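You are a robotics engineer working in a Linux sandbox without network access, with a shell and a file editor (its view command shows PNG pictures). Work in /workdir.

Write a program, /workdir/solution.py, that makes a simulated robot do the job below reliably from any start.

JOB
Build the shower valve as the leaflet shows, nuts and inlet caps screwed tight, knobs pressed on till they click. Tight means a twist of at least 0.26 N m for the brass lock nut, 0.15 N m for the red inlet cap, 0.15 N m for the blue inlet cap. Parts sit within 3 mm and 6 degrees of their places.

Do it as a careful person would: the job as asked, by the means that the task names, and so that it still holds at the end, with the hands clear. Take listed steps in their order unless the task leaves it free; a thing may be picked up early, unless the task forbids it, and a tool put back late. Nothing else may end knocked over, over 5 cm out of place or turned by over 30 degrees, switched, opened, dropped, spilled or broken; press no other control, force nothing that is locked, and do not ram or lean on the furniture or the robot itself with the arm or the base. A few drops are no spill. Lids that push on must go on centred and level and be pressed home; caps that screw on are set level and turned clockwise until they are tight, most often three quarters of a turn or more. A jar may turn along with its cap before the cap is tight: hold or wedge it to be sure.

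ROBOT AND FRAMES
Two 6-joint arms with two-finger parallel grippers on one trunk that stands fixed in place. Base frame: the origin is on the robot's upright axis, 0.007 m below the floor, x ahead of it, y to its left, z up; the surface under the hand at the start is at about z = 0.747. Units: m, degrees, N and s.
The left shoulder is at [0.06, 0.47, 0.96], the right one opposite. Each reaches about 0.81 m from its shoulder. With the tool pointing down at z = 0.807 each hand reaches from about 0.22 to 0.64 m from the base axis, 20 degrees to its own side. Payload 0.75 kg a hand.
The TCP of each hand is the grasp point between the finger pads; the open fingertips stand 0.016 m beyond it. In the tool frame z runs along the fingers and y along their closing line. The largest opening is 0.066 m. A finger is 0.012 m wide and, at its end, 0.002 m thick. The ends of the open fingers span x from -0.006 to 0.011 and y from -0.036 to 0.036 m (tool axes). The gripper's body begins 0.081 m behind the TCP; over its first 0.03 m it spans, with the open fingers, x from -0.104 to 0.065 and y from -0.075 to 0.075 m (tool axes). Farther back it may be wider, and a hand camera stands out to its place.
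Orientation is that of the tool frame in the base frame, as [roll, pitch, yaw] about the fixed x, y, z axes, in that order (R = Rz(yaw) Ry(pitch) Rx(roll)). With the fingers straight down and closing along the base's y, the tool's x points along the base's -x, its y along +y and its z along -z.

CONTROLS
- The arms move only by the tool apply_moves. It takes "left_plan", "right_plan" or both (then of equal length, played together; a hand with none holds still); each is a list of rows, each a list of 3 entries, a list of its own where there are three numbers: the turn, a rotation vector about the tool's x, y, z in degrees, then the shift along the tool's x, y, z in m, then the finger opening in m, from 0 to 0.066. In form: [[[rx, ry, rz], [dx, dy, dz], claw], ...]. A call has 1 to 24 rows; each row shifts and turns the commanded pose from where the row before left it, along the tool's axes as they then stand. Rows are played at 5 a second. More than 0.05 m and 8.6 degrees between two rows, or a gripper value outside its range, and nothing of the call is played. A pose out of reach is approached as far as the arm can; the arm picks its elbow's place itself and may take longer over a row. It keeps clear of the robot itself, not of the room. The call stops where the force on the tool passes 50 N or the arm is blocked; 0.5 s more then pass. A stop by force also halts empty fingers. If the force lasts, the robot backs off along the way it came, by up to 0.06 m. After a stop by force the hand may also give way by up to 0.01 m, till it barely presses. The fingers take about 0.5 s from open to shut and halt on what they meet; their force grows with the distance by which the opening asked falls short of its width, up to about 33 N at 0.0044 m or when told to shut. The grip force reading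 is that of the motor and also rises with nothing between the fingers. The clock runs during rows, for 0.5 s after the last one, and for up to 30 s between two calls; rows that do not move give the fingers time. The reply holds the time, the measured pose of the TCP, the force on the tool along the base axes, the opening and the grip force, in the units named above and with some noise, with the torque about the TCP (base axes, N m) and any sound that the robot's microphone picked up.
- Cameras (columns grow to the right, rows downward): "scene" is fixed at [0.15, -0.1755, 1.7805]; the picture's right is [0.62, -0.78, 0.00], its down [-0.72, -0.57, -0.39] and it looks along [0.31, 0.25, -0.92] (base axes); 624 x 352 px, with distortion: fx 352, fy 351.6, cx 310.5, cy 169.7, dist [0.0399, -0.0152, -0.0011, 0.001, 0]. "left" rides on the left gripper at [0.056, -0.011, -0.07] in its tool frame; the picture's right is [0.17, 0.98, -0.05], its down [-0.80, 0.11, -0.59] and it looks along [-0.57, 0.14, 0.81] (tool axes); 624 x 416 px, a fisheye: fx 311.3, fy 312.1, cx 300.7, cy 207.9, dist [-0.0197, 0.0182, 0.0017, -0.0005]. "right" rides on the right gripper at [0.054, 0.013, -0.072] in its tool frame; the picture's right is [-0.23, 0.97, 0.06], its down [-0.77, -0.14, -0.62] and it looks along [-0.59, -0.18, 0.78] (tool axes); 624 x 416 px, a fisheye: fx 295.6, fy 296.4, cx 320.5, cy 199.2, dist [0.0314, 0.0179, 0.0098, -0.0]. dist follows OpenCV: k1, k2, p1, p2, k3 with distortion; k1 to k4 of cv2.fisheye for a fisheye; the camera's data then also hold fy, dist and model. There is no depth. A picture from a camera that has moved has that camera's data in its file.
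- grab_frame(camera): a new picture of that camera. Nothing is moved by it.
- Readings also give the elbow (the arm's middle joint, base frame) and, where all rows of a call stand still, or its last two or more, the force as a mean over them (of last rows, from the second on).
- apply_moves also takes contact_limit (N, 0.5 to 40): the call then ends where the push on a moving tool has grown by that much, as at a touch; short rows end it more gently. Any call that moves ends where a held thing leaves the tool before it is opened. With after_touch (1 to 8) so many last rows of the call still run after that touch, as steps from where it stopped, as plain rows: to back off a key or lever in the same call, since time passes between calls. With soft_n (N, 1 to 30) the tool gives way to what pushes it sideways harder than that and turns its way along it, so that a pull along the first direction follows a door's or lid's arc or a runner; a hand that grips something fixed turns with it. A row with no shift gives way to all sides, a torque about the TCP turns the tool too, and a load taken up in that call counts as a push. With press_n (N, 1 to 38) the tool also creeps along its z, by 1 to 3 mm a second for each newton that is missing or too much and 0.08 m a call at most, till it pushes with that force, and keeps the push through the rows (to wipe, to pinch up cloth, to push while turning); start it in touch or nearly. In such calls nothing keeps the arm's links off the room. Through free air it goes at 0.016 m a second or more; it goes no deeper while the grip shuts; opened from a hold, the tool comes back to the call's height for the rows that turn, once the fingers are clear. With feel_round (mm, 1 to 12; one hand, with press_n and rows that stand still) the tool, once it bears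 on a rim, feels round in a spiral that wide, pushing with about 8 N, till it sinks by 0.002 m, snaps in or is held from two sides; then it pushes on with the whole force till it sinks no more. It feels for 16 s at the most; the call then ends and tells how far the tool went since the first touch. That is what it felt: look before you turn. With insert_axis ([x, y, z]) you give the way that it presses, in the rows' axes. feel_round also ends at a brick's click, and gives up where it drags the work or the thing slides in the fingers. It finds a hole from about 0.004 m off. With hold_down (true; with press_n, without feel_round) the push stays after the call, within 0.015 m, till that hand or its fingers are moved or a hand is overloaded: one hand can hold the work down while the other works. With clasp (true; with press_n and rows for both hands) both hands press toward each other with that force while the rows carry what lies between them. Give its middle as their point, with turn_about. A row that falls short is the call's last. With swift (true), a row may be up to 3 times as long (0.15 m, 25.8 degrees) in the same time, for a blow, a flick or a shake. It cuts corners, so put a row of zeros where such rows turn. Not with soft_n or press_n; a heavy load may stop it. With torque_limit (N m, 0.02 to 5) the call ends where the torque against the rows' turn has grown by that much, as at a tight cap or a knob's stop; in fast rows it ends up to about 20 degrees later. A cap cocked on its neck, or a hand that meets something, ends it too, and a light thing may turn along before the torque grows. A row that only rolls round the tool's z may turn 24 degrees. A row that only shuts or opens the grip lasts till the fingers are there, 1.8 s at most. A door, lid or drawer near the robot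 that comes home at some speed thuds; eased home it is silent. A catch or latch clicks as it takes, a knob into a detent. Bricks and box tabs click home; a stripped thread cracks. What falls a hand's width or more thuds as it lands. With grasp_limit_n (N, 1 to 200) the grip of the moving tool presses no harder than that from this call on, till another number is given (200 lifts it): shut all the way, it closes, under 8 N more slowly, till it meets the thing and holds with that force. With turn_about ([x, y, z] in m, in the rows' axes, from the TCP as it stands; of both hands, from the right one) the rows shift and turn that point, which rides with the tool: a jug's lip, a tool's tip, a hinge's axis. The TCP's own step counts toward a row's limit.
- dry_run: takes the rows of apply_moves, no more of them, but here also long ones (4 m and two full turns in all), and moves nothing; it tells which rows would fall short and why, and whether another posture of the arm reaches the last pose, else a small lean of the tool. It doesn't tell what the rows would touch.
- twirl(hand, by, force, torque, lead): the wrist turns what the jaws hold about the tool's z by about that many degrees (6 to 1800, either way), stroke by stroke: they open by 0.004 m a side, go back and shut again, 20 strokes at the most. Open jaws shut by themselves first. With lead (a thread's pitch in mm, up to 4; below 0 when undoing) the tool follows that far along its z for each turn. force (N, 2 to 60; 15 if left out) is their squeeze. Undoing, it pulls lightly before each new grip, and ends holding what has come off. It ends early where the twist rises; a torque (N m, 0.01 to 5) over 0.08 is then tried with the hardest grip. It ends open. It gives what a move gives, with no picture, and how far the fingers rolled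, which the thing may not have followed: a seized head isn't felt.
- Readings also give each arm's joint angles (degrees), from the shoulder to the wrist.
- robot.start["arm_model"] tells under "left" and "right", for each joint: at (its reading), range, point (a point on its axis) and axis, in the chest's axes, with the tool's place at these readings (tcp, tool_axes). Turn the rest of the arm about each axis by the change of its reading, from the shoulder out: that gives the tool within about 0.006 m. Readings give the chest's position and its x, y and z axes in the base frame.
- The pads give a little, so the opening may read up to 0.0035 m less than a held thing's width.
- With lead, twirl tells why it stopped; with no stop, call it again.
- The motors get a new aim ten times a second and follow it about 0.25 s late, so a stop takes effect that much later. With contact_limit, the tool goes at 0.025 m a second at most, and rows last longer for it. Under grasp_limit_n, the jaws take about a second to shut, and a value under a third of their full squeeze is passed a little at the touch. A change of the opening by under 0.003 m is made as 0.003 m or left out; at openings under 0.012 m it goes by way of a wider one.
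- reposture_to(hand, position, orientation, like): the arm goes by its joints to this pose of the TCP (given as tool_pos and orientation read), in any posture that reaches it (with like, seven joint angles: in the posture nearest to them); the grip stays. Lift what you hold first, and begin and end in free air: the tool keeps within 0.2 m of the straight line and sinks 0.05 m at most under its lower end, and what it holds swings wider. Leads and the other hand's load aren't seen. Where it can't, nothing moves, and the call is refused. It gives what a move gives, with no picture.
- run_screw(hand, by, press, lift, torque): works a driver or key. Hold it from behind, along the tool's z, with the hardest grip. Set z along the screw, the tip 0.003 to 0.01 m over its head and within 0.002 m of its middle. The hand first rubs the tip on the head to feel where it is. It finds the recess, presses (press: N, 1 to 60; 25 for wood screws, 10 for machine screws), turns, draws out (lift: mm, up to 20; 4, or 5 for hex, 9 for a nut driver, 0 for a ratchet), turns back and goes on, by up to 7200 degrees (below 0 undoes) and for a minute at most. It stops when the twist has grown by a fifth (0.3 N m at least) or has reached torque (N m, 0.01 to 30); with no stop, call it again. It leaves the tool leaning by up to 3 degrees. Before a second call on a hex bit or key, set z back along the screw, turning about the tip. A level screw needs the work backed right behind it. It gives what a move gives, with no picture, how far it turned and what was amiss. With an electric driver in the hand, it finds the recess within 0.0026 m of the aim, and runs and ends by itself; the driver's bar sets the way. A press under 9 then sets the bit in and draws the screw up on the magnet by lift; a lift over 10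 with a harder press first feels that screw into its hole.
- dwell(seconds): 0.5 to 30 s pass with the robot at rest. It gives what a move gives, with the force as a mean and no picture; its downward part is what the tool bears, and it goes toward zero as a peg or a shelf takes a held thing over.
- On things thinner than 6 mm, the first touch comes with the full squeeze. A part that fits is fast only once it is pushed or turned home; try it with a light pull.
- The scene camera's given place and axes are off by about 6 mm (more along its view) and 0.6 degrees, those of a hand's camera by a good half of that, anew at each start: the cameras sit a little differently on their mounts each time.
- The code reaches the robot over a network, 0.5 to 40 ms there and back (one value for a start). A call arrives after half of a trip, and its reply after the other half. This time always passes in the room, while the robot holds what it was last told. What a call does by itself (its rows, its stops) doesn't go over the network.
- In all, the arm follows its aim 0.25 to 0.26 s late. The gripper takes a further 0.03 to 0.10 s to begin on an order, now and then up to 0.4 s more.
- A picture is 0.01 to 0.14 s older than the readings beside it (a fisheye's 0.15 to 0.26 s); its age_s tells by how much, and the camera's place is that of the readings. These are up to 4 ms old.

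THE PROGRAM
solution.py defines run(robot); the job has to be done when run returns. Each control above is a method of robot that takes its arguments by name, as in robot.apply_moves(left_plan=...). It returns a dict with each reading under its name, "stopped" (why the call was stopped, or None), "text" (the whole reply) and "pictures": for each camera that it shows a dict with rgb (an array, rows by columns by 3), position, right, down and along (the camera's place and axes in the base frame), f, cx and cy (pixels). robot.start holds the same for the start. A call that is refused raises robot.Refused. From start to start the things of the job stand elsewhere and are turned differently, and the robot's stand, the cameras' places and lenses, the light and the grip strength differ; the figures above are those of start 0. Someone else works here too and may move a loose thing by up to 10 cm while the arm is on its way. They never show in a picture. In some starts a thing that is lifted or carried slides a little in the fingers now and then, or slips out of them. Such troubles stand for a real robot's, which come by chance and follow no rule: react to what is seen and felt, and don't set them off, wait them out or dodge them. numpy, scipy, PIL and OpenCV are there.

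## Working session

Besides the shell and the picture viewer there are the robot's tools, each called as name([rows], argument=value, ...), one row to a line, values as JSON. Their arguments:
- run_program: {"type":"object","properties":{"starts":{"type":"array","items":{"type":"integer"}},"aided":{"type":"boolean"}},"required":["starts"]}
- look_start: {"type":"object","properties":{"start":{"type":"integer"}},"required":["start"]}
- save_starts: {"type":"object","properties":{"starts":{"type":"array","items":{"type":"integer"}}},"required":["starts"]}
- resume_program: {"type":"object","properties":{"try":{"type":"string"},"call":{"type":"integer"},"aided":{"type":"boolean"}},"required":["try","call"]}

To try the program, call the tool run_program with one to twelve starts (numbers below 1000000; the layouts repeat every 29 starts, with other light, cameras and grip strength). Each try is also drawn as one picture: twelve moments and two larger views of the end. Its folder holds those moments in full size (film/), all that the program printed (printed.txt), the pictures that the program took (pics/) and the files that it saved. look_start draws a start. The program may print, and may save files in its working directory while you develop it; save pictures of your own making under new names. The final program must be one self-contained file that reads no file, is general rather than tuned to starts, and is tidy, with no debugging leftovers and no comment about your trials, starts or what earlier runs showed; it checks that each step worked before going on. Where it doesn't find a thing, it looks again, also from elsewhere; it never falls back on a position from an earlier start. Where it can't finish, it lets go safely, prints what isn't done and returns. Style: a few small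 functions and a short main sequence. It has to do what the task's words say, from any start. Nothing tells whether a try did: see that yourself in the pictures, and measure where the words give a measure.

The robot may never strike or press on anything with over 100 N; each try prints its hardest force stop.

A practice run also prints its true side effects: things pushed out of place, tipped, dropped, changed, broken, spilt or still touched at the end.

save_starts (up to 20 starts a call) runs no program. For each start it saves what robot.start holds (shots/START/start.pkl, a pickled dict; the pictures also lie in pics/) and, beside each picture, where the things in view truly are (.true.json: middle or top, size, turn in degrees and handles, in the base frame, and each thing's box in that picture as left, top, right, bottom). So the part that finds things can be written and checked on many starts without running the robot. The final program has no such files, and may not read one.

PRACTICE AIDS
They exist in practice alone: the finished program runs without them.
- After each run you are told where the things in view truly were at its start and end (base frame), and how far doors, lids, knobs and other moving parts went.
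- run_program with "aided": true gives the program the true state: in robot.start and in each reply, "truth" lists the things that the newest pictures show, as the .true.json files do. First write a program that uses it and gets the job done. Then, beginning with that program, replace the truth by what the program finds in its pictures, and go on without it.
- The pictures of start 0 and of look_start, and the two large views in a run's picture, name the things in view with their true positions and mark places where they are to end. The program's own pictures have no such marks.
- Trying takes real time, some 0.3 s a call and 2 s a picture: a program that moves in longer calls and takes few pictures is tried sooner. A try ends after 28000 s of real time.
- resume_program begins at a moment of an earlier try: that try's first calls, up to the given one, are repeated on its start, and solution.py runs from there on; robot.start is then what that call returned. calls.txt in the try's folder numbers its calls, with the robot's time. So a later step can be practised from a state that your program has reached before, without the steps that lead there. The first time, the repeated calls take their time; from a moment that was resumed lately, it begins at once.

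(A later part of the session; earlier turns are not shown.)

run_program(starts=[65,83,78,79,59,31,33,40,53,56,57,44], aided=true)

```text
start 65: the program ran to its end; ended at 3259 s after 2171 calls; force stops 0; side effects: none; picture: runs/034_start65/film.png
truly, at the start (base frame, m): shower valve body middle [0.543, -0.003, 0.77], turned 173.0 degrees; flow cartridge middle [0.597, 0.347, 0.788], turned 115.0 degrees; chrome sleeve middle [0.716, -0.337, 0.763], turned 167.0 degrees; trim ring middle [0.408, -0.124, 0.751], turned 153.0 degrees; thermostat cartridge middle [0.773, 0.411, 0.779], turned 97.0 degrees; chrome sleeve middle [0.497, -0.252, 0.772], turned 35.0 degrees; trim ring middle [0.393, -0.22, 0.753], turned 179.0 degrees; flow cartridge middle [0.757, 0.321, 0.779], turned 132.0 degrees; chrome sleeve middle [0.614, -0.415, 0.763], turned -160.0 degrees; trim ring middle [0.383, -0.323, 0.753], turned -169.0 degrees; temperature stop ring middle [0.506, 0.231, 0.754], turned -148.0 degrees; inlet strainer middle [0.409, 0.253, 0.77], turned 130.0 degrees; inlet strainer middle [0.405, 0.424, 0.77], turned 140.0 degrees; brass lock nut middle [0.449, 0.319, 0.756], turned 128.0 degrees; flow knob middle [0.508, -0.18, 0.762], turned -165.0 degrees; brass lock nut middle [0.549, 0.413, 0.756], turned 44.0 degrees
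truly, at the end (base frame, m): shower valve body middle [0.492, 0.047, 0.77], turned -167.0 degrees; flow cartridge middle [0.566, 0.043, 0.8], turned 162.0 degrees; chrome sleeve middle [0.426, 0.011, 0.8], turned -152.0 degrees; trim ring middle [0.426, 0.01, 0.804], turned 67.0 degrees; thermostat cartridge middle [0.496, 0.027, 0.8], turned 67.0 degrees; chrome sleeve middle [0.496, 0.026, 0.8], turned 16.0 degrees; trim ring middle [0.496, 0.026, 0.804], turned -9.0 degrees; flow cartridge middle [0.427, 0.01, 0.8], turned 78.0 degrees; chrome sleeve middle [0.567, 0.043, 0.8], turned -80.0 degrees; trim ring middle [0.566, 0.042, 0.804], turned -68.0 degrees; temperature stop ring middle [0.496, 0.027, 0.812], turned -165.0 degrees; brass lock nut middle [0.496, 0.027, 0.798], turned -178.0 degrees; flow knob middle [0.427, 0.01, 0.84], turned -145.0 degrees; brass lock nut middle [0.566, 0.043, 0.798], turned 66.0 degrees; temperature knob middle [0.496, 0.027, 0.844], turned 123.0 degrees; brass lock nut middle [0.427, 0.01, 0.798], turned -29.0 degrees

start 83: the program ran to its end; ended at 2987 s after 1924 calls; force stops 0; side effects: none; picture: runs/034_start83/film.png
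truly, at the start (base frame, m): shower valve body middle [0.526, 0.036, 0.778], turned 173.0 degrees; flow cartridge middle [0.67, 0.383, 0.796], turned -134.0 degrees; chrome sleeve middle [0.603, -0.184, 0.781], turned -55.0 degrees; trim ring middle [0.442, -0.108, 0.754], turned -49.0 degrees; thermostat cartridge middle [0.754, 0.353, 0.787], turned 74.0 degrees; chrome sleeve middle [0.621, -0.259, 0.781], turned -135.0 degrees; trim ring middle [0.442, -0.3, 0.763], turned 145.0 degrees; flow cartridge middle [0.679, 0.302, 0.796], turned -22.0 degrees; chrome sleeve middle [0.6, -0.337, 0.781], turned -110.0 degrees; trim ring middle [0.423, -0.367, 0.763], turned 145.0 degrees; temperature stop ring middle [0.49, 0.228, 0.763], turned -151.0 degrees; inlet strainer middle [0.618, 0.312, 0.778], turned -149.0 degrees; inlet strainer middle [0.494, 0.444, 0.77], turned 57.0 degrees; brass lock nut middle [0.639, 0.41, 0.766], turned -134.0 degrees; flow knob middle [0.518, -0.21, 0.772], turned 152.0 degrees; brass lock nut middle [0.474, 0.268, 0.766], turned -114.0 degrees
truly, at the end (base frame, m): shower valve body middle [0.473, 0.082, 0.778], turned -171.0 degrees; chrome sleeve middle [0.544, 0.073, 0.807], turned -14.0 degrees; trim ring middle [0.544, 0.073, 0.81], turned -2.0 degrees; thermostat cartridge middle [0.476, 0.062, 0.807], turned 51.0 degrees; chrome sleeve middle [0.409, 0.052, 0.807], turned -98.0 degrees; trim ring middle [0.409, 0.053, 0.81], turned 138.0 degrees; flow cartridge middle [0.543, 0.073, 0.807], turned -37.0 degrees; chrome sleeve middle [0.475, 0.062, 0.807], turned -56.0 degrees; trim ring middle [0.476, 0.062, 0.81], turned 100.0 degrees; temperature stop ring middle [0.476, 0.062, 0.819], turned 133.0 degrees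; flow knob middle [0.409, 0.052, 0.845], turned 179.0 degrees; brass lock nut middle [0.409, 0.052, 0.805], turned -41.0 degrees; temperature knob middle [0.476, 0.062, 0.849], turned 48.0 degrees; brass lock nut middle [0.476, 0.062, 0.805], turned -4.0 degrees; flow knob middle [0.543, 0.073, 0.845], turned -83.0 degrees; red inlet cap middle [0.502, 0.123, 0.796], turned -38.0 degrees
Trying again: the temperature knob is no longer there.

start 78: the program ran to its end; ended at 3144 s after 2057 calls; force stops 0; side effects: none; picture: runs/034_start78/film.png
truly, at the start (base frame, m): shower valve body middle [0.448, 0.101, 0.762], turned -168.0 degrees; flow cartridge middle [0.64, 0.402, 0.771], turned -148.0 degrees; chrome sleeve middle [0.523, -0.16, 0.765], turned 133.0 degrees; trim ring middle [0.322, -0.108, 0.747], turned 70.0 degrees; thermostat cartridge middle [0.496, 0.426, 0.779], turned -45.0 degrees; chrome sleeve middle [0.613, -0.236, 0.756], turned -161.0 degrees; trim ring middle [0.332, -0.186, 0.747], turned 3.0 degrees; flow cartridge middle [0.572, 0.321, 0.779], turned -154.0 degrees; chrome sleeve middle [0.526, -0.365, 0.756], turned 142.0 degrees; trim ring middle [0.326, -0.294, 0.747], turned 172.0 degrees; temperature stop ring middle [0.387, 0.422, 0.747], turned -25.0 degrees; inlet strainer middle [0.331, 0.47, 0.762], turned 68.0 degrees; inlet strainer middle [0.33, 0.499, 0.753], turned 21.0 degrees; brass lock nut middle [0.442, 0.474, 0.75], turned 45.0 degrees; flow knob middle [0.438, -0.192, 0.755], turned 36.0 degrees; brass lock nut middle [0.426, 0.348, 0.75], turned -3.0 degrees
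truly, at the end (base frame, m): shower valve body middle [0.449, 0.102, 0.762], turned -169.0 degrees; flow cartridge middle [0.518, 0.096, 0.79], turned 177.0 degrees; chrome sleeve middle [0.387, 0.072, 0.79], turned 158.0 degrees; trim ring middle [0.517, 0.097, 0.793], turned 113.0 degrees; thermostat cartridge middle [0.452, 0.084, 0.79], turned -79.0 degrees; chrome sleeve middle [0.453, 0.083, 0.79], turned -149.0 degrees; trim ring middle [0.387, 0.072, 0.793], turned 66.0 degrees; chrome sleeve middle [0.518, 0.096, 0.79], turned -153.0 degrees; trim ring middle [0.453, 0.084, 0.793], turned 68.0 degrees; temperature stop ring middle [0.453, 0.084, 0.801], turned -59.0 degrees; brass lock nut middle [0.452, 0.084, 0.789], turned -8.0 degrees; flow knob middle [0.518, 0.096, 0.827], turned 20.0 degrees; brass lock nut middle [0.518, 0.096, 0.789], turned -59.0 degrees; temperature knob middle [0.452, 0.084, 0.831], turned 146.0 degrees; brass lock nut middle [0.387, 0.071, 0.789], turned -160.0 degrees; flow knob middle [0.387, 0.071, 0.827], turned 26.0 degrees
Trying again: the red cap does not sit right.

start 79: the program ran to its end; ended at 3020 s after 1910 calls; force stops 0; side effects: none; picture: runs/034_start79/film.png
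truly, at the start (base frame, m): shower valve body middle [0.472, -0.057, 0.776], turned -23.0 degrees; flow cartridge middle [0.662, 0.289, 0.785], turned -114.0 degrees; chrome sleeve middle [0.507, -0.322, 0.779], turned 6.0 degrees; trim ring middle [0.407, -0.225, 0.761], turned 23.0 degrees; thermostat cartridge middle [0.537, 0.254, 0.785], turned -140.0 degrees; chrome sleeve middle [0.715, -0.267, 0.77], turned -80.0 degrees; trim ring middle [0.439, -0.334, 0.761], turned 25.0 degrees; flow cartridge middle [0.492, 0.189, 0.794], turned -126.0 degrees; chrome sleeve middle [0.679, -0.481, 0.77], turned 126.0 degrees; trim ring middle [0.421, -0.401, 0.761], turned 57.0 degrees; temperature stop ring middle [0.306, 0.273, 0.761], turned -127.0 degrees; inlet strainer middle [0.288, 0.193, 0.776], turned 156.0 degrees; inlet strainer middle [0.346, 0.14, 0.776], turned -124.0 degrees; brass lock nut middle [0.4, 0.345, 0.763], turned 153.0 degrees; flow knob middle [0.502, -0.222, 0.769], turned 130.0 degrees; brass lock nut middle [0.454, 0.251, 0.763], turned -73.0 degrees
truly, at the end (base frame, m): shower valve body middle [0.471, -0.057, 0.776], turned -23.0 degrees; flow cartridge middle [0.541, -0.065, 0.804], turned -165.0 degrees; chrome sleeve middle [0.542, -0.065, 0.805], turned 7.0 degrees; trim ring middle [0.541, -0.065, 0.808], turned -123.0 degrees; thermostat cartridge middle [0.479, -0.038, 0.804], turned -132.0 degrees; chrome sleeve middle [0.478, -0.039, 0.805], turned -12.0 degrees; trim ring middle [0.416, -0.011, 0.808], turned 17.0 degrees; flow cartridge middle [0.415, -0.012, 0.804], turned -147.0 degrees; chrome sleeve middle [0.416, -0.012, 0.805], turned 179.0 degrees; trim ring middle [0.478, -0.038, 0.808], turned -156.0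 degrees; temperature stop ring middle [0.479, -0.039, 0.817], turned 62.0 degrees; brass lock nut middle [0.478, -0.039, 0.803], turned 16.0 degrees; flow knob middle [0.415, -0.012, 0.843], turned 154.0 degrees; brass lock nut middle [0.415, -0.012, 0.803], turned -44.0 degrees; temperature knob middle [0.479, -0.038, 0.847], turned -119.0 degrees; brass lock nut middle [0.541, -0.065, 0.803], turned 176.0 degrees
Trying again: the red cap is no longer there.

start 59: the program ran to its end; ended at 3504 s after 2297 calls; force stops 0; side effects: none; picture: runs/034_start59/film.png
truly, at the start (base frame, m): shower valve body middle [0.482, -0.028, 0.777], turned 16.0 degrees; flow cartridge middle [0.678, 0.279, 0.786], turned -67.0 degrees; chrome sleeve middle [0.654, -0.261, 0.779], turned 65.0 degrees; trim ring middle [0.454, -0.265, 0.761], turned -87.0 degrees; thermostat cartridge middle [0.693, 0.176, 0.786], turned -94.0 degrees; chrome sleeve middle [0.708, -0.424, 0.771], turned -1.0 degrees; trim ring middle [0.432, -0.34, 0.761], turned -72.0 degrees; flow cartridge middle [0.73, 0.273, 0.786], turned -157.0 degrees; chrome sleeve middle [0.597, -0.451, 0.779], turned 98.0 degrees; trim ring middle [0.411, -0.472, 0.76], turned -24.0 degrees; temperature stop ring middle [0.498, 0.25, 0.762], turned -13.0 degrees; inlet strainer middle [0.454, 0.176, 0.777], turned -88.0 degrees; inlet strainer middle [0.481, 0.162, 0.777], turned 6.0 degrees; brass lock nut middle [0.559, 0.285, 0.764], turned 76.0 degrees; flow knob middle [0.54, -0.254, 0.77], turned -10.0 degrees; brass lock nut middle [0.445, 0.317, 0.764], turned -84.0 degrees
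truly, at the end (base frame, m): shower valve body middle [0.472, -0.015, 0.777], turned 24.0 degrees; flow cartridge middle [0.527, 0.03, 0.806], turned -90.0 degrees; chrome sleeve middle [0.4, -0.026, 0.806], turned 100.0 degrees; trim ring middle [0.4, -0.026, 0.81], turned -117.0 degrees; thermostat cartridge middle [0.464, 0.003, 0.806], turned -136.0 degrees; chrome sleeve middle [0.527, 0.03, 0.806], turned 31.0 degrees; trim ring middle [0.465, 0.003, 0.81], turned -121.0 degrees; flow cartridge middle [0.401, -0.025, 0.806], turned -174.0 degrees; chrome sleeve middle [0.465, 0.003, 0.806], turned 146.0 degrees; trim ring middle [0.527, 0.03, 0.81], turned 150.0 degrees; temperature stop ring middle [0.464, 0.003, 0.818], turned -35.0 degrees; brass lock nut middle [0.464, 0.003, 0.805], turned -11.0 degrees; flow knob middle [0.527, 0.03, 0.845], turned 64.0 degrees; brass lock nut middle [0.527, 0.03, 0.805], turned 74.0 degrees; temperature knob middle [0.464, 0.003, 0.849], turned -79.0 degrees; brass lock nut middle [0.401, -0.025, 0.805], turned -4.0 degrees

start 31: the program ran to its end; ended at 3059 s after 2008 calls; force stops 0; side effects: none; picture: runs/034_start31/film.png
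truly, at the start (base frame, m): shower valve body middle [0.433, 0.048, 0.777], turned 0.0 degrees; flow cartridge middle [0.511, 0.451, 0.794], turned -30.0 degrees; chrome sleeve middle [0.555, -0.095, 0.779], turned 136.0 degrees; trim ring middle [0.35, -0.113, 0.761], turned 113.0 degrees; thermostat cartridge middle [0.571, 0.382, 0.786], turned 63.0 degrees; chrome sleeve middle [0.652, -0.225, 0.77], turned -24.0 degrees; trim ring middle [0.382, -0.173, 0.761], turned 17.0 degrees; flow cartridge middle [0.598, 0.447, 0.786], turned 39.0 degrees; chrome sleeve middle [0.571, -0.28, 0.779], turned 76.0 degrees; trim ring middle [0.398, -0.259, 0.761], turned 168.0 degrees; temperature stop ring middle [0.283, 0.284, 0.762], turned -45.0 degrees; inlet strainer middle [0.385, 0.425, 0.777], turned 138.0 degrees; inlet strainer middle [0.348, 0.346, 0.777], turned 9.0 degrees; brass lock nut middle [0.294, 0.417, 0.764], turned 117.0 degrees; flow knob middle [0.439, -0.119, 0.77], turned -90.0 degrees; brass lock nut middle [0.41, 0.353, 0.764], turned 157.0 degrees
truly, at the end (base frame, m): shower valve body middle [0.417, 0.067, 0.777], turned -10.0 degrees; chrome sleeve middle [0.486, 0.073, 0.805], turned 150.0 degrees; trim ring middle [0.422, 0.085, 0.808], turned 150.0 degrees; chrome sleeve middle [0.421, 0.085, 0.805], turned 38.0 degrees; trim ring middle [0.355, 0.098, 0.808], turned 88.0 degrees; chrome sleeve middle [0.354, 0.097, 0.805], turned 119.0 degrees; trim ring middle [0.486, 0.074, 0.808], turned 27.0 degrees; flow knob middle [0.486, 0.074, 0.842], turned -46.0 degrees; temperature knob middle [0.42, 0.086, 0.846], turned 172.0 degrees; flow knob middle [0.354, 0.097, 0.842], turned 81.0 degrees; red inlet cap middle [0.377,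 0.037, 0.794], turned -89.0 degrees; blue inlet cap middle [0.445, 0.025, 0.794], turned 16.0 degrees; cartridge board middle [0.399, 0.371, 0.756], turned -92.0 degrees; folded blue t-shirt middle [0.498, -0.518, 0.779], turned -83.0 degrees; folded teal t-shirt middle [0.498, -0.527, 0.758], turned -86.0 degrees; trim board middle [0.468, -0.188, 0.752], turned -81.0 degrees
Trying again: the stop ring is no longer there.

start 33: the program ran to its end; ended at 2900 s after 1951 calls; force stops 0; side effects: none; picture: runs/034_start33/film.png
truly, at the start (base frame, m): shower valve body middle [0.4, 0.084, 0.767], turned 159.0 degrees; flow cartridge middle [0.545, 0.347, 0.784], turned -71.0 degrees; chrome sleeve middle [0.579, -0.204, 0.761], turned -108.0 degrees; trim ring middle [0.285, -0.132, 0.752], turned -160.0 degrees; thermostat cartridge middle [0.666, 0.316, 0.775], turned 122.0 degrees; chrome sleeve middle [0.463, -0.159, 0.769], turned -48.0 degrees; trim ring middle [0.318, -0.21, 0.752], turned -170.0 degrees; flow cartridge middle [0.617, 0.295, 0.784], turned -89.0 degrees; chrome sleeve middle [0.477, -0.394, 0.761], turned -8.0 degrees; trim ring middle [0.301, -0.316, 0.752], turned -177.0 degrees; temperature stop ring middle [0.499, 0.22, 0.752], turned 36.0 degrees; inlet strainer middle [0.444, 0.399, 0.767], turned 21.0 degrees; inlet strainer middle [0.393, 0.275, 0.767], turned 65.0 degrees; brass lock nut middle [0.576, 0.467, 0.746], turned 23.0 degrees; flow knob middle [0.359, -0.134, 0.76], turned 47.0 degrees; brass lock nut middle [0.417, 0.224, 0.754], turned 147.0 degrees
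truly, at the end (base frame, m): shower valve body middle [0.403, 0.07, 0.767], turned 116.0 degrees; flow cartridge middle [0.416, 0.003, 0.794], turned -140.0 degrees; chrome sleeve middle [0.358, 0.119, 0.794], turned -85.0 degrees; trim ring middle [0.358, 0.119, 0.797], turned 96.0 degrees; thermostat cartridge middle [0.386, 0.061, 0.794], turned 40.0 degrees; chrome sleeve middle [0.387, 0.061, 0.794], turned -6.0 degrees; trim ring middle [0.386, 0.06, 0.797], turned -73.0 degrees; flow cartridge middle [0.358, 0.12, 0.794], turned -164.0 degrees; chrome sleeve middle [0.415, 0.003, 0.794], turned 34.0 degrees; trim ring middle [0.415, 0.003, 0.797], turned 52.0 degrees; temperature stop ring middle [0.386, 0.061, 0.805], turned 22.0 degrees; brass lock nut middle [0.415, 0.003, 0.793], turned -138.0 degrees; flow knob middle [0.416, 0.003, 0.831], turned 52.0 degrees; brass lock nut middle [0.386, 0.061, 0.793], turned -12.0 degrees; temperature knob middle [0.386, 0.061, 0.834], turned -6.0 degrees; brass lock nut middle [0.358, 0.12, 0.793], turned -7.0 degrees

start 40: the program ran to its end; ended at 3115 s after 2058 calls; force stops 0; side effects: none; picture: runs/034_start40/film.png
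truly, at the start (base frame, m): shower valve body middle [0.396, -0.068, 0.76], turned -168.0 degrees; flow cartridge middle [0.634, 0.316, 0.769], turned -110.0 degrees; chrome sleeve middle [0.493, -0.255, 0.763], turned -136.0 degrees; trim ring middle [0.304, -0.221, 0.745], turned -35.0 degrees; thermostat cartridge middle [0.481, 0.299, 0.778], turned -98.0 degrees; chrome sleeve middle [0.587, -0.338, 0.754], turned -150.0 degrees; trim ring middle [0.289, -0.342, 0.745], turned -63.0 degrees; flow cartridge middle [0.515, 0.293, 0.778], turned -177.0 degrees; chrome sleeve middle [0.462, -0.424, 0.763], turned 90.0 degrees; trim ring middle [0.261, -0.407, 0.745], turned 173.0 degrees; temperature stop ring middle [0.377, 0.239, 0.746], turned 90.0 degrees; inlet strainer middle [0.313, 0.25, 0.76], turned 63.0 degrees; inlet strainer middle [0.374, 0.382, 0.752], turned 19.0 degrees; brass lock nut middle [0.426, 0.166, 0.748], turned -159.0 degrees; flow knob middle [0.367, -0.212, 0.754], turned 142.0 degrees; brass lock nut middle [0.297, 0.356, 0.744], turned -149.0 degrees
truly, at the end (base frame, m): shower valve body middle [0.394, -0.067, 0.76], turned -170.0 degrees; flow cartridge middle [0.462, -0.074, 0.788], turned -116.0 degrees; chrome sleeve middle [0.463, -0.074, 0.788], turned -119.0 degrees; trim ring middle [0.463, -0.074, 0.792], turned -32.0 degrees; thermostat cartridge middle [0.397, -0.086, 0.788], turned -162.0 degrees; chrome sleeve middle [0.397, -0.086, 0.788], turned -118.0 degrees; trim ring middle [0.398, -0.085, 0.792], turned -101.0 degrees; flow cartridge middle [0.331, -0.098, 0.788], turned 146.0 degrees; chrome sleeve middle [0.332, -0.097, 0.788], turned 139.0 degrees; trim ring middle [0.332, -0.097, 0.792], turned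 -105.0 degrees; temperature stop ring middle [0.397, -0.086, 0.8], turned -171.0 degrees; brass lock nut middle [0.397, -0.086, 0.787], turned -41.0 degrees; flow knob middle [0.462, -0.074, 0.825], turned 147.0 degrees; brass lock nut middle [0.331, -0.098, 0.787], turned 146.0 degrees; temperature knob middle [0.397, -0.086, 0.829], turned -29.0 degrees; brass lock nut middle [0.462, -0.075, 0.787], turned -102.0 degrees
Trying again: the temperature knob is no longer there.

start 53: the program ran to its end; ended at 7736 s after 3861 calls; force stops 5, the hardest at 66 N; side effects: none; picture: runs/034_start53/film.png
truly, at the start (base frame, m): shower valve body middle [0.506, 0.072, 0.769], turned -169.0 degrees; flow cartridge middle [0.592, 0.221, 0.788], turned -65.0 degrees; chrome sleeve middle [0.612, -0.113, 0.771], turned -104.0 degrees; trim ring middle [0.449, -0.134, 0.752], turned -42.0 degrees; thermostat cartridge middle [0.628, 0.271, 0.788], turned -152.0 degrees; chrome sleeve middle [0.526, -0.129, 0.771], turned -16.0 degrees; trim ring middle [0.438, -0.22, 0.752], turned -135.0 degrees; flow cartridge middle [0.768, 0.332, 0.779], turned 113.0 degrees; chrome sleeve middle [0.703, -0.342, 0.763], turned 63.0 degrees; trim ring middle [0.431, -0.365, 0.748], turned 83.0 degrees; temperature stop ring middle [0.417, 0.267, 0.753], turned -70.0 degrees; inlet strainer middle [0.478, 0.286, 0.769], turned 56.0 degrees; inlet strainer middle [0.495, 0.229, 0.769], turned -175.0 degrees; brass lock nut middle [0.499, 0.449, 0.756], turned 89.0 degrees; flow knob middle [0.524, -0.216, 0.761], turned 77.0 degrees; brass lock nut middle [0.405, 0.33, 0.756], turned -170.0 degrees
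truly, at the end (base frame, m): shower valve body middle [0.532, 0.085, 0.769], turned 156.0 degrees; flow cartridge middle [0.59, 0.036, 0.8], turned -109.0 degrees; chrome sleeve middle [0.612, -0.113, 0.771], turned -104.0 degrees; trim ring middle [0.449, -0.134, 0.752], turned -42.0 degrees; thermostat cartridge middle [0.524, 0.066, 0.8], turned 154.0 degrees; chrome sleeve middle [0.526, -0.129, 0.771], turned -16.0 degrees; trim ring middle [0.438, -0.22, 0.752], turned -135.0 degrees; flow cartridge middle [0.457, 0.096, 0.8], turned -21.0 degrees; chrome sleeve middle [0.703, -0.342, 0.763], turned 63.0 degrees; trim ring middle [0.431, -0.365, 0.748], turned 83.0 degrees; temperature stop ring middle [0.417, 0.269, 0.753], turned -69.0 degrees; brass lock nut middle [0.59, 0.036, 0.799], turned 164.0 degrees; flow knob middle [0.524, -0.216, 0.761], turned 77.0 degrees; brass lock nut middle [0.524, 0.066, 0.799], turned -8.0 degrees; temperature knob middle [0.628, -0.216, 0.765], turned 91.0 degrees; brass lock nut middle [0.457, 0.096, 0.799], turned -163.0 degrees
Trying again: the lock nut is no longer there.
Trying again: no stop ring is found.
Trying again: no stop ring is found.
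Trying again: no stop ring is found.
/workdir/src/e_parts.py:143: RuntimeWarning: divide by zero encountered in scalar divide
  weights = np.where(cues < 8, 1 / np.sum(cues < 8), 0.25 / max(np.sum(cues >= 8), 1))
Trying again: the fingers have missed the stop ring.
Trying again: the stop ring has slipped out of the fingers.
Trying again: the stop ring has slipped out of the fingers.
Trying again: the stop ring is no longer there.
Trying again: the fingers have missed the stop ring.
Trying again: the stop ring is no longer there.
Trying again: the fingers have missed the stop ring.
Stopped: the stop ring is not fitted. Not done: stop ring, sleeve, sleeve, sleeve, trim ring, trim ring, trim ring, flow knob, temperature knob, flow knob

start 56: the program ran to its end; ended at 2794 s after 1868 calls; force stops 0; side effects: none; picture: runs/034_start56/film.png
truly, at the start (base frame, m): shower valve body middle [0.464, 0.008, 0.762], turned -178.0 degrees; flow cartridge middle [0.662, 0.409, 0.771], turned -71.0 degrees; chrome sleeve middle [0.619, -0.167, 0.765], turned -4.0 degrees; trim ring middle [0.455, -0.176, 0.747], turned 78.0 degrees; thermostat cartridge middle [0.664, 0.305, 0.78], turned 129.0 degrees; chrome sleeve middle [0.724, -0.218, 0.756], turned -88.0 degrees; trim ring middle [0.45, -0.26, 0.747], turned 135.0 degrees; flow cartridge middle [0.611, 0.333, 0.78], turned 148.0 degrees; chrome sleeve middle [0.635, -0.438, 0.756], turned 151.0 degrees; trim ring middle [0.452, -0.343, 0.747], turned -154.0 degrees; temperature stop ring middle [0.472, 0.218, 0.747], turned -159.0 degrees; inlet strainer middle [0.402, 0.203, 0.753], turned 51.0 degrees; inlet strainer middle [0.54, 0.307, 0.762], turned -163.0 degrees; brass lock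 nut middle [0.482, 0.329, 0.749], turned -22.0 degrees; flow knob middle [0.582, -0.24, 0.756], turned -50.0 degrees; brass lock nut middle [0.506, 0.409, 0.749], turned 143.0 degrees
truly, at the end (base frame, m): shower valve body middle [0.452, 0.012, 0.762], turned 135.0 degrees; flow cartridge middle [0.391, 0.047, 0.79], turned -146.0 degrees; chrome sleeve middle [0.486, -0.049, 0.79], turned 12.0 degrees; trim ring middle [0.391, 0.047, 0.794], turned 153.0 degrees; thermostat cartridge middle [0.438, -0.001, 0.79], turned 62.0 degrees; chrome sleeve middle [0.391, 0.046, 0.79], turned -79.0 degrees; trim ring middle [0.487, -0.049, 0.794], turned -8.0 degrees; flow cartridge middle [0.486, -0.049, 0.79], turned 103.0 degrees; chrome sleeve middle [0.439, -0.002, 0.79], turned 156.0 degrees; trim ring middle [0.438, -0.001, 0.794], turned 107.0 degrees; temperature stop ring middle [0.439, -0.002, 0.802], turned 177.0 degrees; brass lock nut middle [0.391, 0.047, 0.789], turned 73.0 degrees; flow knob middle [0.391, 0.047, 0.828], turned 23.0 degrees; brass lock nut middle [0.438, -0.001, 0.789], turned -140.0 degrees; temperature knob middle [0.438, -0.001, 0.832], turned -102.0 degrees; brass lock nut middle [0.486, -0.049, 0.789], turned -107.0 degrees

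start 57: the program ran to its end; ended at 2902 s after 1938 calls; force stops 0; side effects: none; picture: runs/034_start57/film.png
truly, at the start (base frame, m): shower valve body middle [0.429, -0.029, 0.779], turned -79.0 degrees; flow cartridge middle [0.664, 0.292, 0.788], turned 158.0 degrees; chrome sleeve middle [0.485, -0.292, 0.781], turned 121.0 degrees; trim ring middle [0.403, -0.202, 0.763], turned -127.0 degrees; thermostat cartridge middle [0.605, 0.256, 0.788], turned 110.0 degrees; chrome sleeve middle [0.628, -0.304, 0.777], turned -105.0 degrees; trim ring middle [0.404, -0.32, 0.763], turned -78.0 degrees; flow cartridge middle [0.523, 0.237, 0.796], turned 119.0 degrees; chrome sleeve middle [0.568, -0.425, 0.781], turned -83.0 degrees; trim ring middle [0.364, -0.383, 0.763], turned -151.0 degrees; temperature stop ring middle [0.422, 0.183, 0.763], turned 175.0 degrees; inlet strainer middle [0.366, 0.315, 0.779], turned 37.0 degrees; inlet strainer middle [0.382, 0.229, 0.779], turned 142.0 degrees; brass lock nut middle [0.277, 0.299, 0.763], turned 54.0 degrees; flow knob middle [0.466, -0.207, 0.772], turned -16.0 degrees; brass lock nut middle [0.427, 0.263, 0.766], turned -91.0 degrees
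truly, at the end (base frame, m): shower valve body middle [0.425, -0.029, 0.779], turned -80.0 degrees; flow cartridge middle [0.457, -0.093, 0.807], turned 115.0 degrees; chrome sleeve middle [0.457, -0.092, 0.807], turned 153.0 degrees; trim ring middle [0.444, -0.024, 0.811], turned -106.0 degrees; thermostat cartridge middle [0.445, -0.025, 0.807], turned 75.0 degrees; chrome sleeve middle [0.445, -0.025, 0.807], turned -39.0 degrees; trim ring middle [0.434, 0.042, 0.811], turned -107.0 degrees; flow cartridge middle [0.433, 0.042, 0.807], turned 96.0 degrees; chrome sleeve middle [0.434, 0.042, 0.807], turned -35.0 degrees; trim ring middle [0.458, -0.092, 0.811], turned -63.0 degrees; temperature stop ring middle [0.445, -0.026, 0.819], turned 157.0 degrees; brass lock nut middle [0.445, -0.025, 0.806], turned -149.0 degrees; flow knob middle [0.457, -0.093, 0.846], turned 16.0 degrees; brass lock nut middle [0.433, 0.042, 0.806], turned -71.0 degrees; temperature knob middle [0.445, -0.025, 0.849], turned -146.0 degrees; brass lock nut middle [0.457, -0.093, 0.806], turned 147.0 degrees
Trying again: the fingers have missed the lock nut.

start 44: the program ran to its end; ended at 5503 s after 3018 calls; force stops 1, the hardest at 72 N; side effects: sv rose right is still touched; picture: runs/034_start44/film.png
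truly, at the start (base frame, m): shower valve body middle [0.353, 0.149, 0.768], turned 163.0 degrees; flow cartridge middle [0.528, 0.406, 0.786], turned -24.0 degrees; chrome sleeve middle [0.408, -0.044, 0.77], turned -137.0 degrees; trim ring middle [0.227, -0.05, 0.751], turned 65.0 degrees; thermostat cartridge middle [0.597, 0.358, 0.777], turned -150.0 degrees; chrome sleeve middle [0.422, -0.16, 0.77], turned -108.0 degrees; trim ring middle [0.264, -0.144, 0.751], turned -3.0 degrees; flow cartridge middle [0.605, 0.497, 0.777], turned 103.0 degrees; chrome sleeve middle [0.501, -0.24, 0.761], turned 3.0 degrees; trim ring middle [0.231, -0.228, 0.751], turned -163.0 degrees; temperature stop ring middle [0.315, 0.456, 0.752], turned 40.0 degrees; inlet strainer middle [0.272, 0.341, 0.768], turned -52.0 degrees; inlet strainer middle [0.321, 0.344, 0.768], turned 144.0 degrees; brass lock nut middle [0.406, 0.431, 0.754], turned -71.0 degrees; flow knob middle [0.344, -0.132, 0.761], turned 128.0 degrees; brass lock nut middle [0.335, 0.535, 0.75], turned -116.0 degrees
truly, at the end (base frame, m): shower valve body middle [0.358, 0.136, 0.768], turned 143.0 degrees; flow cartridge middle [0.402, 0.076, 0.798], turned -72.0 degrees; chrome sleeve middle [0.345, 0.12, 0.798], turned -128.0 degrees; trim ring middle [0.403, 0.074, 0.802], turned 7.0 degrees; thermostat cartridge middle [0.345, 0.12, 0.798], turned 161.0 degrees; chrome sleeve middle [0.402, 0.075, 0.798], turned -61.0 degrees; trim ring middle [0.346, 0.119, 0.802], turned 30.0 degrees; flow cartridge middle [0.288, 0.163, 0.798], turned 35.0 degrees; chrome sleeve middle [0.289, 0.163, 0.798], turned 86.0 degrees; trim ring middle [0.193, -0.104, 0.765], turned -96.0 degrees; temperature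 stop ring middle [0.346, 0.12, 0.81], turned 13.0 degrees; brass lock nut middle [0.402, 0.076, 0.796], turned -45.0 degrees; flow knob middle [0.356, -0.128, 0.761], turned 125.0 degrees; brass lock nut middle [0.288, 0.163, 0.796], turned -177.0 degrees; temperature knob middle [0.324, -0.07, 0.765], turned -102.0 degrees; brass lock nut middle [0.345, 0.12, 0.796], turned -51.0 degrees
Trying again: the fingers have missed the trim ring.
Trying again: the fingers have missed the trim ring.
Trying again: the fingers have missed the trim ring.
Trying again: the fingers have missed the trim ring.
Trying again: the fingers have missed the trim ring.
Trying again: the fingers have missed the trim ring.
Trying again: the fingers have missed the trim ring.
Trying again: the fingers have missed the trim ring.
Trying again: the fingers have missed the trim ring.
Trying again: the fingers have missed the trim ring.
Trying again: the fingers have missed the trim ring.
Trying again: no trim ring is found.
Trying again: the fingers have missed the trim ring.
Trying again: the fingers have missed the trim ring.
CRASH IndexError('index -1 is out of bounds for axis 0 with size 0')
```

```bash
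cd /workdir/dev; cat lg.py | head -30; cat ov.py; grep -n "spot" ../runs/034_start53/dev.txt | head -12 | cut -c1-400; awk '/^10 stop/{f=1} f' ../runs/034_start53/dev.txt | grep -v spot | cut -c1-200 | head -70
```

```text
"""lg.py run [first [last]] [-v]: compact view of dev.txt"""
import sys,re,glob
a=[x for x in sys.argv[1:] if x[0]!='-'];V='-v' in sys.argv;Q='-q' in sys.argv
lo=int(a[1]) if len(a)>1 else -1;hi=int(a[2]) if len(a)>2 else (lo if len(a)>1 else 99)
num=lambda s:[float(x) for x in s.split(',')]
for d in sorted(glob.glob(f'/workdir/runs/{a[0]}')):
  print('==',d.split('/')[-1]);cur=-1;head=None
  for l in open(d+'/dev.txt').read().split('\n'):
    m=re.match(r'(\d+)t? [a-z]',l)
    if m: cur=int(m.group(1));head=l.split(' t ')[0];continue
    if not lo<=cur<=hi or not l.strip(): continue
    w=l.split()
    if not V:
        l=re.sub(r'\s*unsettled #\d+ (\S+) Fz \S+',lambda m:m.group(0) if max(map(abs,num(m.group(1))))>(5 if Q else 3) else '',l);w=l.split()
        if w and w[0][:2]=='[b' and w[1:2]==['look']: l=l[l.index('  look'):];w=w[1:]
        if not w: continue
        if w[0]=='body' and max(map(abs,num(w[1])))<(4 if Q else 2) and float(w[2])>0.5: continue
        if w[0] in('insp','appr','look','show') and max(map(abs,num(w[2])))<(4 if Q else 3) and float(w[6])>(0.5 if Q else 0.58) and (float(w[4])<7 or Q): continue
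        if w[0]=='stroke': continue
        if w[0]=='exam' and float(w[6])>0.64 and float(w[4])<(30 if Q else 6): continue
        if w[0]=='leg' and float(w[3])<(3.5 if Q else 2) and 'STOP' not in l: continue
        if w[0]=='spot':
            sc=eval(l[l.index('['):])
            if cur<0 and len(sc) in(9,11) and min(s for _,s in sc)>0.6: continue
            if cur<0: l='  spot %d %s'%(len(sc),[s for s in sc if s[1]<0.62])
        if w[0]=='lower' or re.match(r'\d+:\S+,\S+/',w[0]):
            st=[x for x in w if re.match(r'\d+:\S+,\S+/',x)]
            if st:
                e=num(st[-1].split(':')[1].split('/')[0])
                if (abs(e[2])<2.6 and max(map(abs,e))<3.5 or Q and -12<e[2]<3) and ('!' not in l or 'snap' in l): continue
"""ov.py run:call,call ... : overlays of logged fits (-f whole pictures)"""
from lib import *
ims=[];lab=[];F='-f' in sys.argv
for a in [x for x in sys.argv[1:] if x[0]!='-']:
    run,cs=a.split(':');cs=[int(c) for c in cs.split(',')];run=run.replace('_','_start')
    fits=list(entries(run,'fits'));bodies=list(entries(run,'bodies'))
    for v in views(run,cs):
        c=v.e['call'];th=[f['fit'] for f in fits if f['call']==c]+[b['body'] for b in bodies if b['call']==c]
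        if F or not th:
            im=v.rgb.copy()
            for t in th:
                rel=inverse(v.camera)@t.pose
                for q in v.pixels(carry(rel,t.edges(inverse(rel)[:3,3])[0])): cv2.circle(im,tuple(np.int32(q.round())),0,(0,255,0))
            ims.append(cv2.resize(im,None,fx=0.8,fy=0.8,interpolation=cv2.INTER_AREA))
        else: ims.append(overlay(v,th,half=80,s=2))
        lab.append(f'{run[9:]}#{c} {v.tag}')
sheet(ims,'a',cols=min(len(ims),3 if F else 4),labels=lab)
1:  spot #99 1 [('sleeve', 0.78), ('sleeve', 0.77), ('sleeve', 0.75), ('trim r', 0.85), ('trim r', 0.81), ('trim r', 0.76), ('flow k', 0.75), ('flow k', 0.73), ('temper', 0.8)]
2:  spot #121 1 [('strain', 0.8), ('strain', 0.73), ('red ca', 0.78), ('blue c', 0.84), ('flow c', 0.71), ('flow c', 0.68), ('thermo', 0.74), ('lock n', 0.78), ('lock n', 0.74), ('lock n', 0.69)]
131:  spot #1457 1 [('lock n', 0.82), ('lock n', 0.52)]
147:  spot #1705 1 []
148:  spot #1705 31 []
149:  spot #1727 1 []
150:  spot #1727 31 [('stop r', 0.53), ('stop r', 0.51)]
152:  spot #1760 1 []
154:  spot #1771 31 []
155:  spot #1793 1 []
156:  spot #1793 31 [('stop r', 0.59), ('stop r', 0.58)]
161:  spot #1828 1 []
10 stop ring #1684 t 2513 cpu 97
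  exam #1738 -5.8,1.0,8.1 t 104.3 s 0.29 at 324.4,-292.9 low 17.5
  exam #1771 -4.5,18.1,11.7 t 78.7 s 0.28 at 471.4,-617.1 low 5.2
  exam #1803 1.4,-25.2,-0.7 t 80.6 s 0.24 at 595.0,98.5 low 4.2
!! Trying again: no stop ring is found.
  seek #1809 0.8,-0.2,-0.6,-0.1 0.89 
  exam #1819 5.3,-18.7,-6.0 t 77.0 s 0.24 at 346.0,-45.9 low -28.6
  exam #1838 8.7,-15.4,6.9 t 16.4 s 0.36 at 511.6,78.2 low 2.2
  exam #1857 23.0,6.5,6.5 t 93.0 s 0.44 at 440.1,19.0 low 12.8
  exam #1878 1.0,14.7,-8.1 t 80.2 s 0.24 at 363.8,-555.5 low -8.7
  exam #1898 20.5,-0.9,11.3 t 105.6 s 0.16 at 203.4,10.1 low 16.8
  exam #1930 1.2,-1.3,-1.4 t 3.7 s 0.46 at 627.2,319.3 low 4.2
  exam #2006 -3.3,21.7,3.7 t 99.4 s 0.28 at 337.1,18.3 low -21.2
!! Trying again: no stop ring is found.
  seek #2012 -0.3,0.0,1.2,0.1 0.88 
  exam #2022 15.5,16.3,12.5 t 28.9 s 0.23 at 741.3,188.6 low 5.6
  exam #2041 -1.4,-1.7,3.2 t 1.6 s 0.46 at 626.9,319.2 low 3.4
  exam #2060 17.5,16.2,-1.3 t 97.2 s 0.50 at 530.2,111.6 low 5.4
  exam #2079 19.9,2.2,2.2 t 98.6 s 0.38 at 435.6,15.7 low 5.6
  exam #2089 -3.1,16.5,-9.7 t 90.3 s 0.38 at 441.3,98.2 low -1.2
  exam #2119 -3.5,-13.7,51.7 t 71.3 s 0.41 at 169.1,-479.3 low 55.2
  exam #2139 -20.0,-20.0,-5.9 t 0.0 s 0.00 at 302.5,-212.4 low 5.0
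  exam #2151 19.9,3.1,12.8 t 68.4 s 0.19 at 201.1,127.0 low 10.5
  exam #2170 -4.6,-5.6,6.5 t 1.6 s 0.46 at 638.3,396.5 low 3.5
  exam #2189 12.2,-15.0,15.5 t 18.9 s 0.18 at 516.4,78.5 low 7.8
  exam #2208 19.7,-6.8,4.2 t 90.4 s 0.40 at 443.0,1.3 low 3.6
   !#2211 stopped in row 4 (right hand): the force on the tool passed its limit at 50 N (the readings are from after the stop); the commanded pose is now the measured one 
  exam #2229 -1.3,14.6,-1.2 t 78.5 s 0.28 at 470.7,-610.8 low 4.4
  exam #2249 23.3,0.1,-1.8 t 105.4 s 0.16 at 206.2,19.0 low 3.4
  exam #2347 10.4,-10.2,10.1 t 83.6 s 0.23 at 348.9,-63.2 low 0.5
!! Trying again: no stop ring is found.
  seek #2353 -0.2,0.2,0.2,0.0 0.87 
  exam #2363 20.5,15.6,0.6 t 13.3 s 0.21 at 734.3,189.6 low 1.0
  exam #2382 -0.4,-1.4,2.2 t 1.7 s 0.47 at 638.6,396.5 low 3.3
  exam #2401 13.2,-10.7,-5.0 t 84.4 s 0.45 at 518.5,85.1 low 10.5
  exam #2420 19.1,-1.1,0.7 t 90.4 s 0.31 at 436.8,10.9 low 4.8
  exam #2450 -27.0,16.6,5.0 t 79.1 s 0.35 at 557.6,138.6 low 10.3
  exam #2478 -1.7,1.1,1.7 t 0.2 s 0.46 at 615.5,242.2 low 3.5
  exam #2498 -4.3,-14.3,-6.3 t 16.5 s 0.38 at 436.4,111.3 low 8.1
  exam #2530 -5.6,5.9,-5.8 t 94.0 s 0.22 at 246.0,-673.8 low 6.3
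  exam #2551 -8.1,23.7,17.3 t 71.6 s 0.66 at 440.9,17.1 low 3.8
  leg right cost 18.4 lean -52 yaws -10 -150 dist 0.62 0.69  cpu 22.9
  appr #2554 0.1,0.2,0.5 t 71.8 s 0.74 w 65.9
   !#2557 stopped in row 19 (right hand): the force on the tool passed its limit at 51 N (the readings are from after the stop); the commanded pose is now the measured one 
      unsettled #2560 2.7,23.5,68.3 Fz 35.0
!! Trying again: the fingers have missed the stop ring.
  seek #2568 10.7,16.2,-1.0,-5.3 0.77 
  exam #2578 5.7,22.7,0.4 t 76.3 s 0.76 at 446.6,39.8 low 5.3
  leg right cost 19.7 lean -48 yaws -50 -160 dist 0.64 0.71  cpu 29.5
  appr #2581 0.2,-0.2,0.1 t 76.2 s 0.94 w 65.9
   !#2583 stopped in row 15 (right hand): the force on the tool passed its limit at 50 N (the readings are from after the stop); the commanded pose is now the measured one 
      unsettled #2586 9.3,17.5,60.5 Fz 32.0
   !#2587 stopped in row 1 (right hand): the force on the tool passed its limit at 66 N (the readings are from after the stop); the commanded pose is now the measured one 
!! Trying again: the stop ring has slipped out of the fingers.
  seek #2597 9.1,14.6,0.4,-4.1 0.77 
  exam #2607 13.5,4.4,-90.0 t 73.8 s 0.49 at 454.7,50.9 low 4.1
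  exam #2625 -4.4,16.3,17.2 t 82.9 s 0.39 at 593.1,45.5 low 9.8
  exam #2636 23.6,-6.2,-3.0 t 77.4 s 0.49 at 561.9,133.1 low 1.2
  exam #2657 19.6,-8.4,1.1 t 110.5 s 0.15 at 98.2,-531.5 low 4.7
  exam #2684 -13.7,25.4,-38.0 t 94.4 s 0.17 at 10.6,-524.8 low -36.1
  exam #2695 -1.7,7.5,9.3 t 107.6 s 0.45 at 586.2,57.4 low 8.4
  exam #2716 -1.5,1.5,-1.9 t 82.4 s 0.30 at 429.4,55.9 low 0.3
  exam #2725 -9.8,20.6,-18.1 t 24.6 s 0.12 at 620.1,23.1 low -7.8
  exam #2753 -5.7,-5.8,6.4 t 2.5 s 0.47 at 627.1,319.6 low 3.6
  exam #2763 18.2,7.3,13.2 t 71.3 s 0.45 at 560.8,65.9 low 6.7
  exam #2782 -8.5,-6.6,11.9 t 4.1 s 0.45 at 627.6,319.5 low 2.9
  exam #2792 19.7,7.0,3.2 t 88.3 s 0.32 at 450.0,62.0 low 8.5
  exam #2810 20.5,-5.4,-2.0 t 76.2 s 0.32 at 593.9,55.8 low 2.9
  exam #2820 -18.1,-1.2,-6.3 t 88.9 s 0.40 at 484.5,122.9 low 1.9
  exam #2839 0.4,-0.6,1.3 t 0.4 s 0.46 at 638.7,396.4 low 4.5
```

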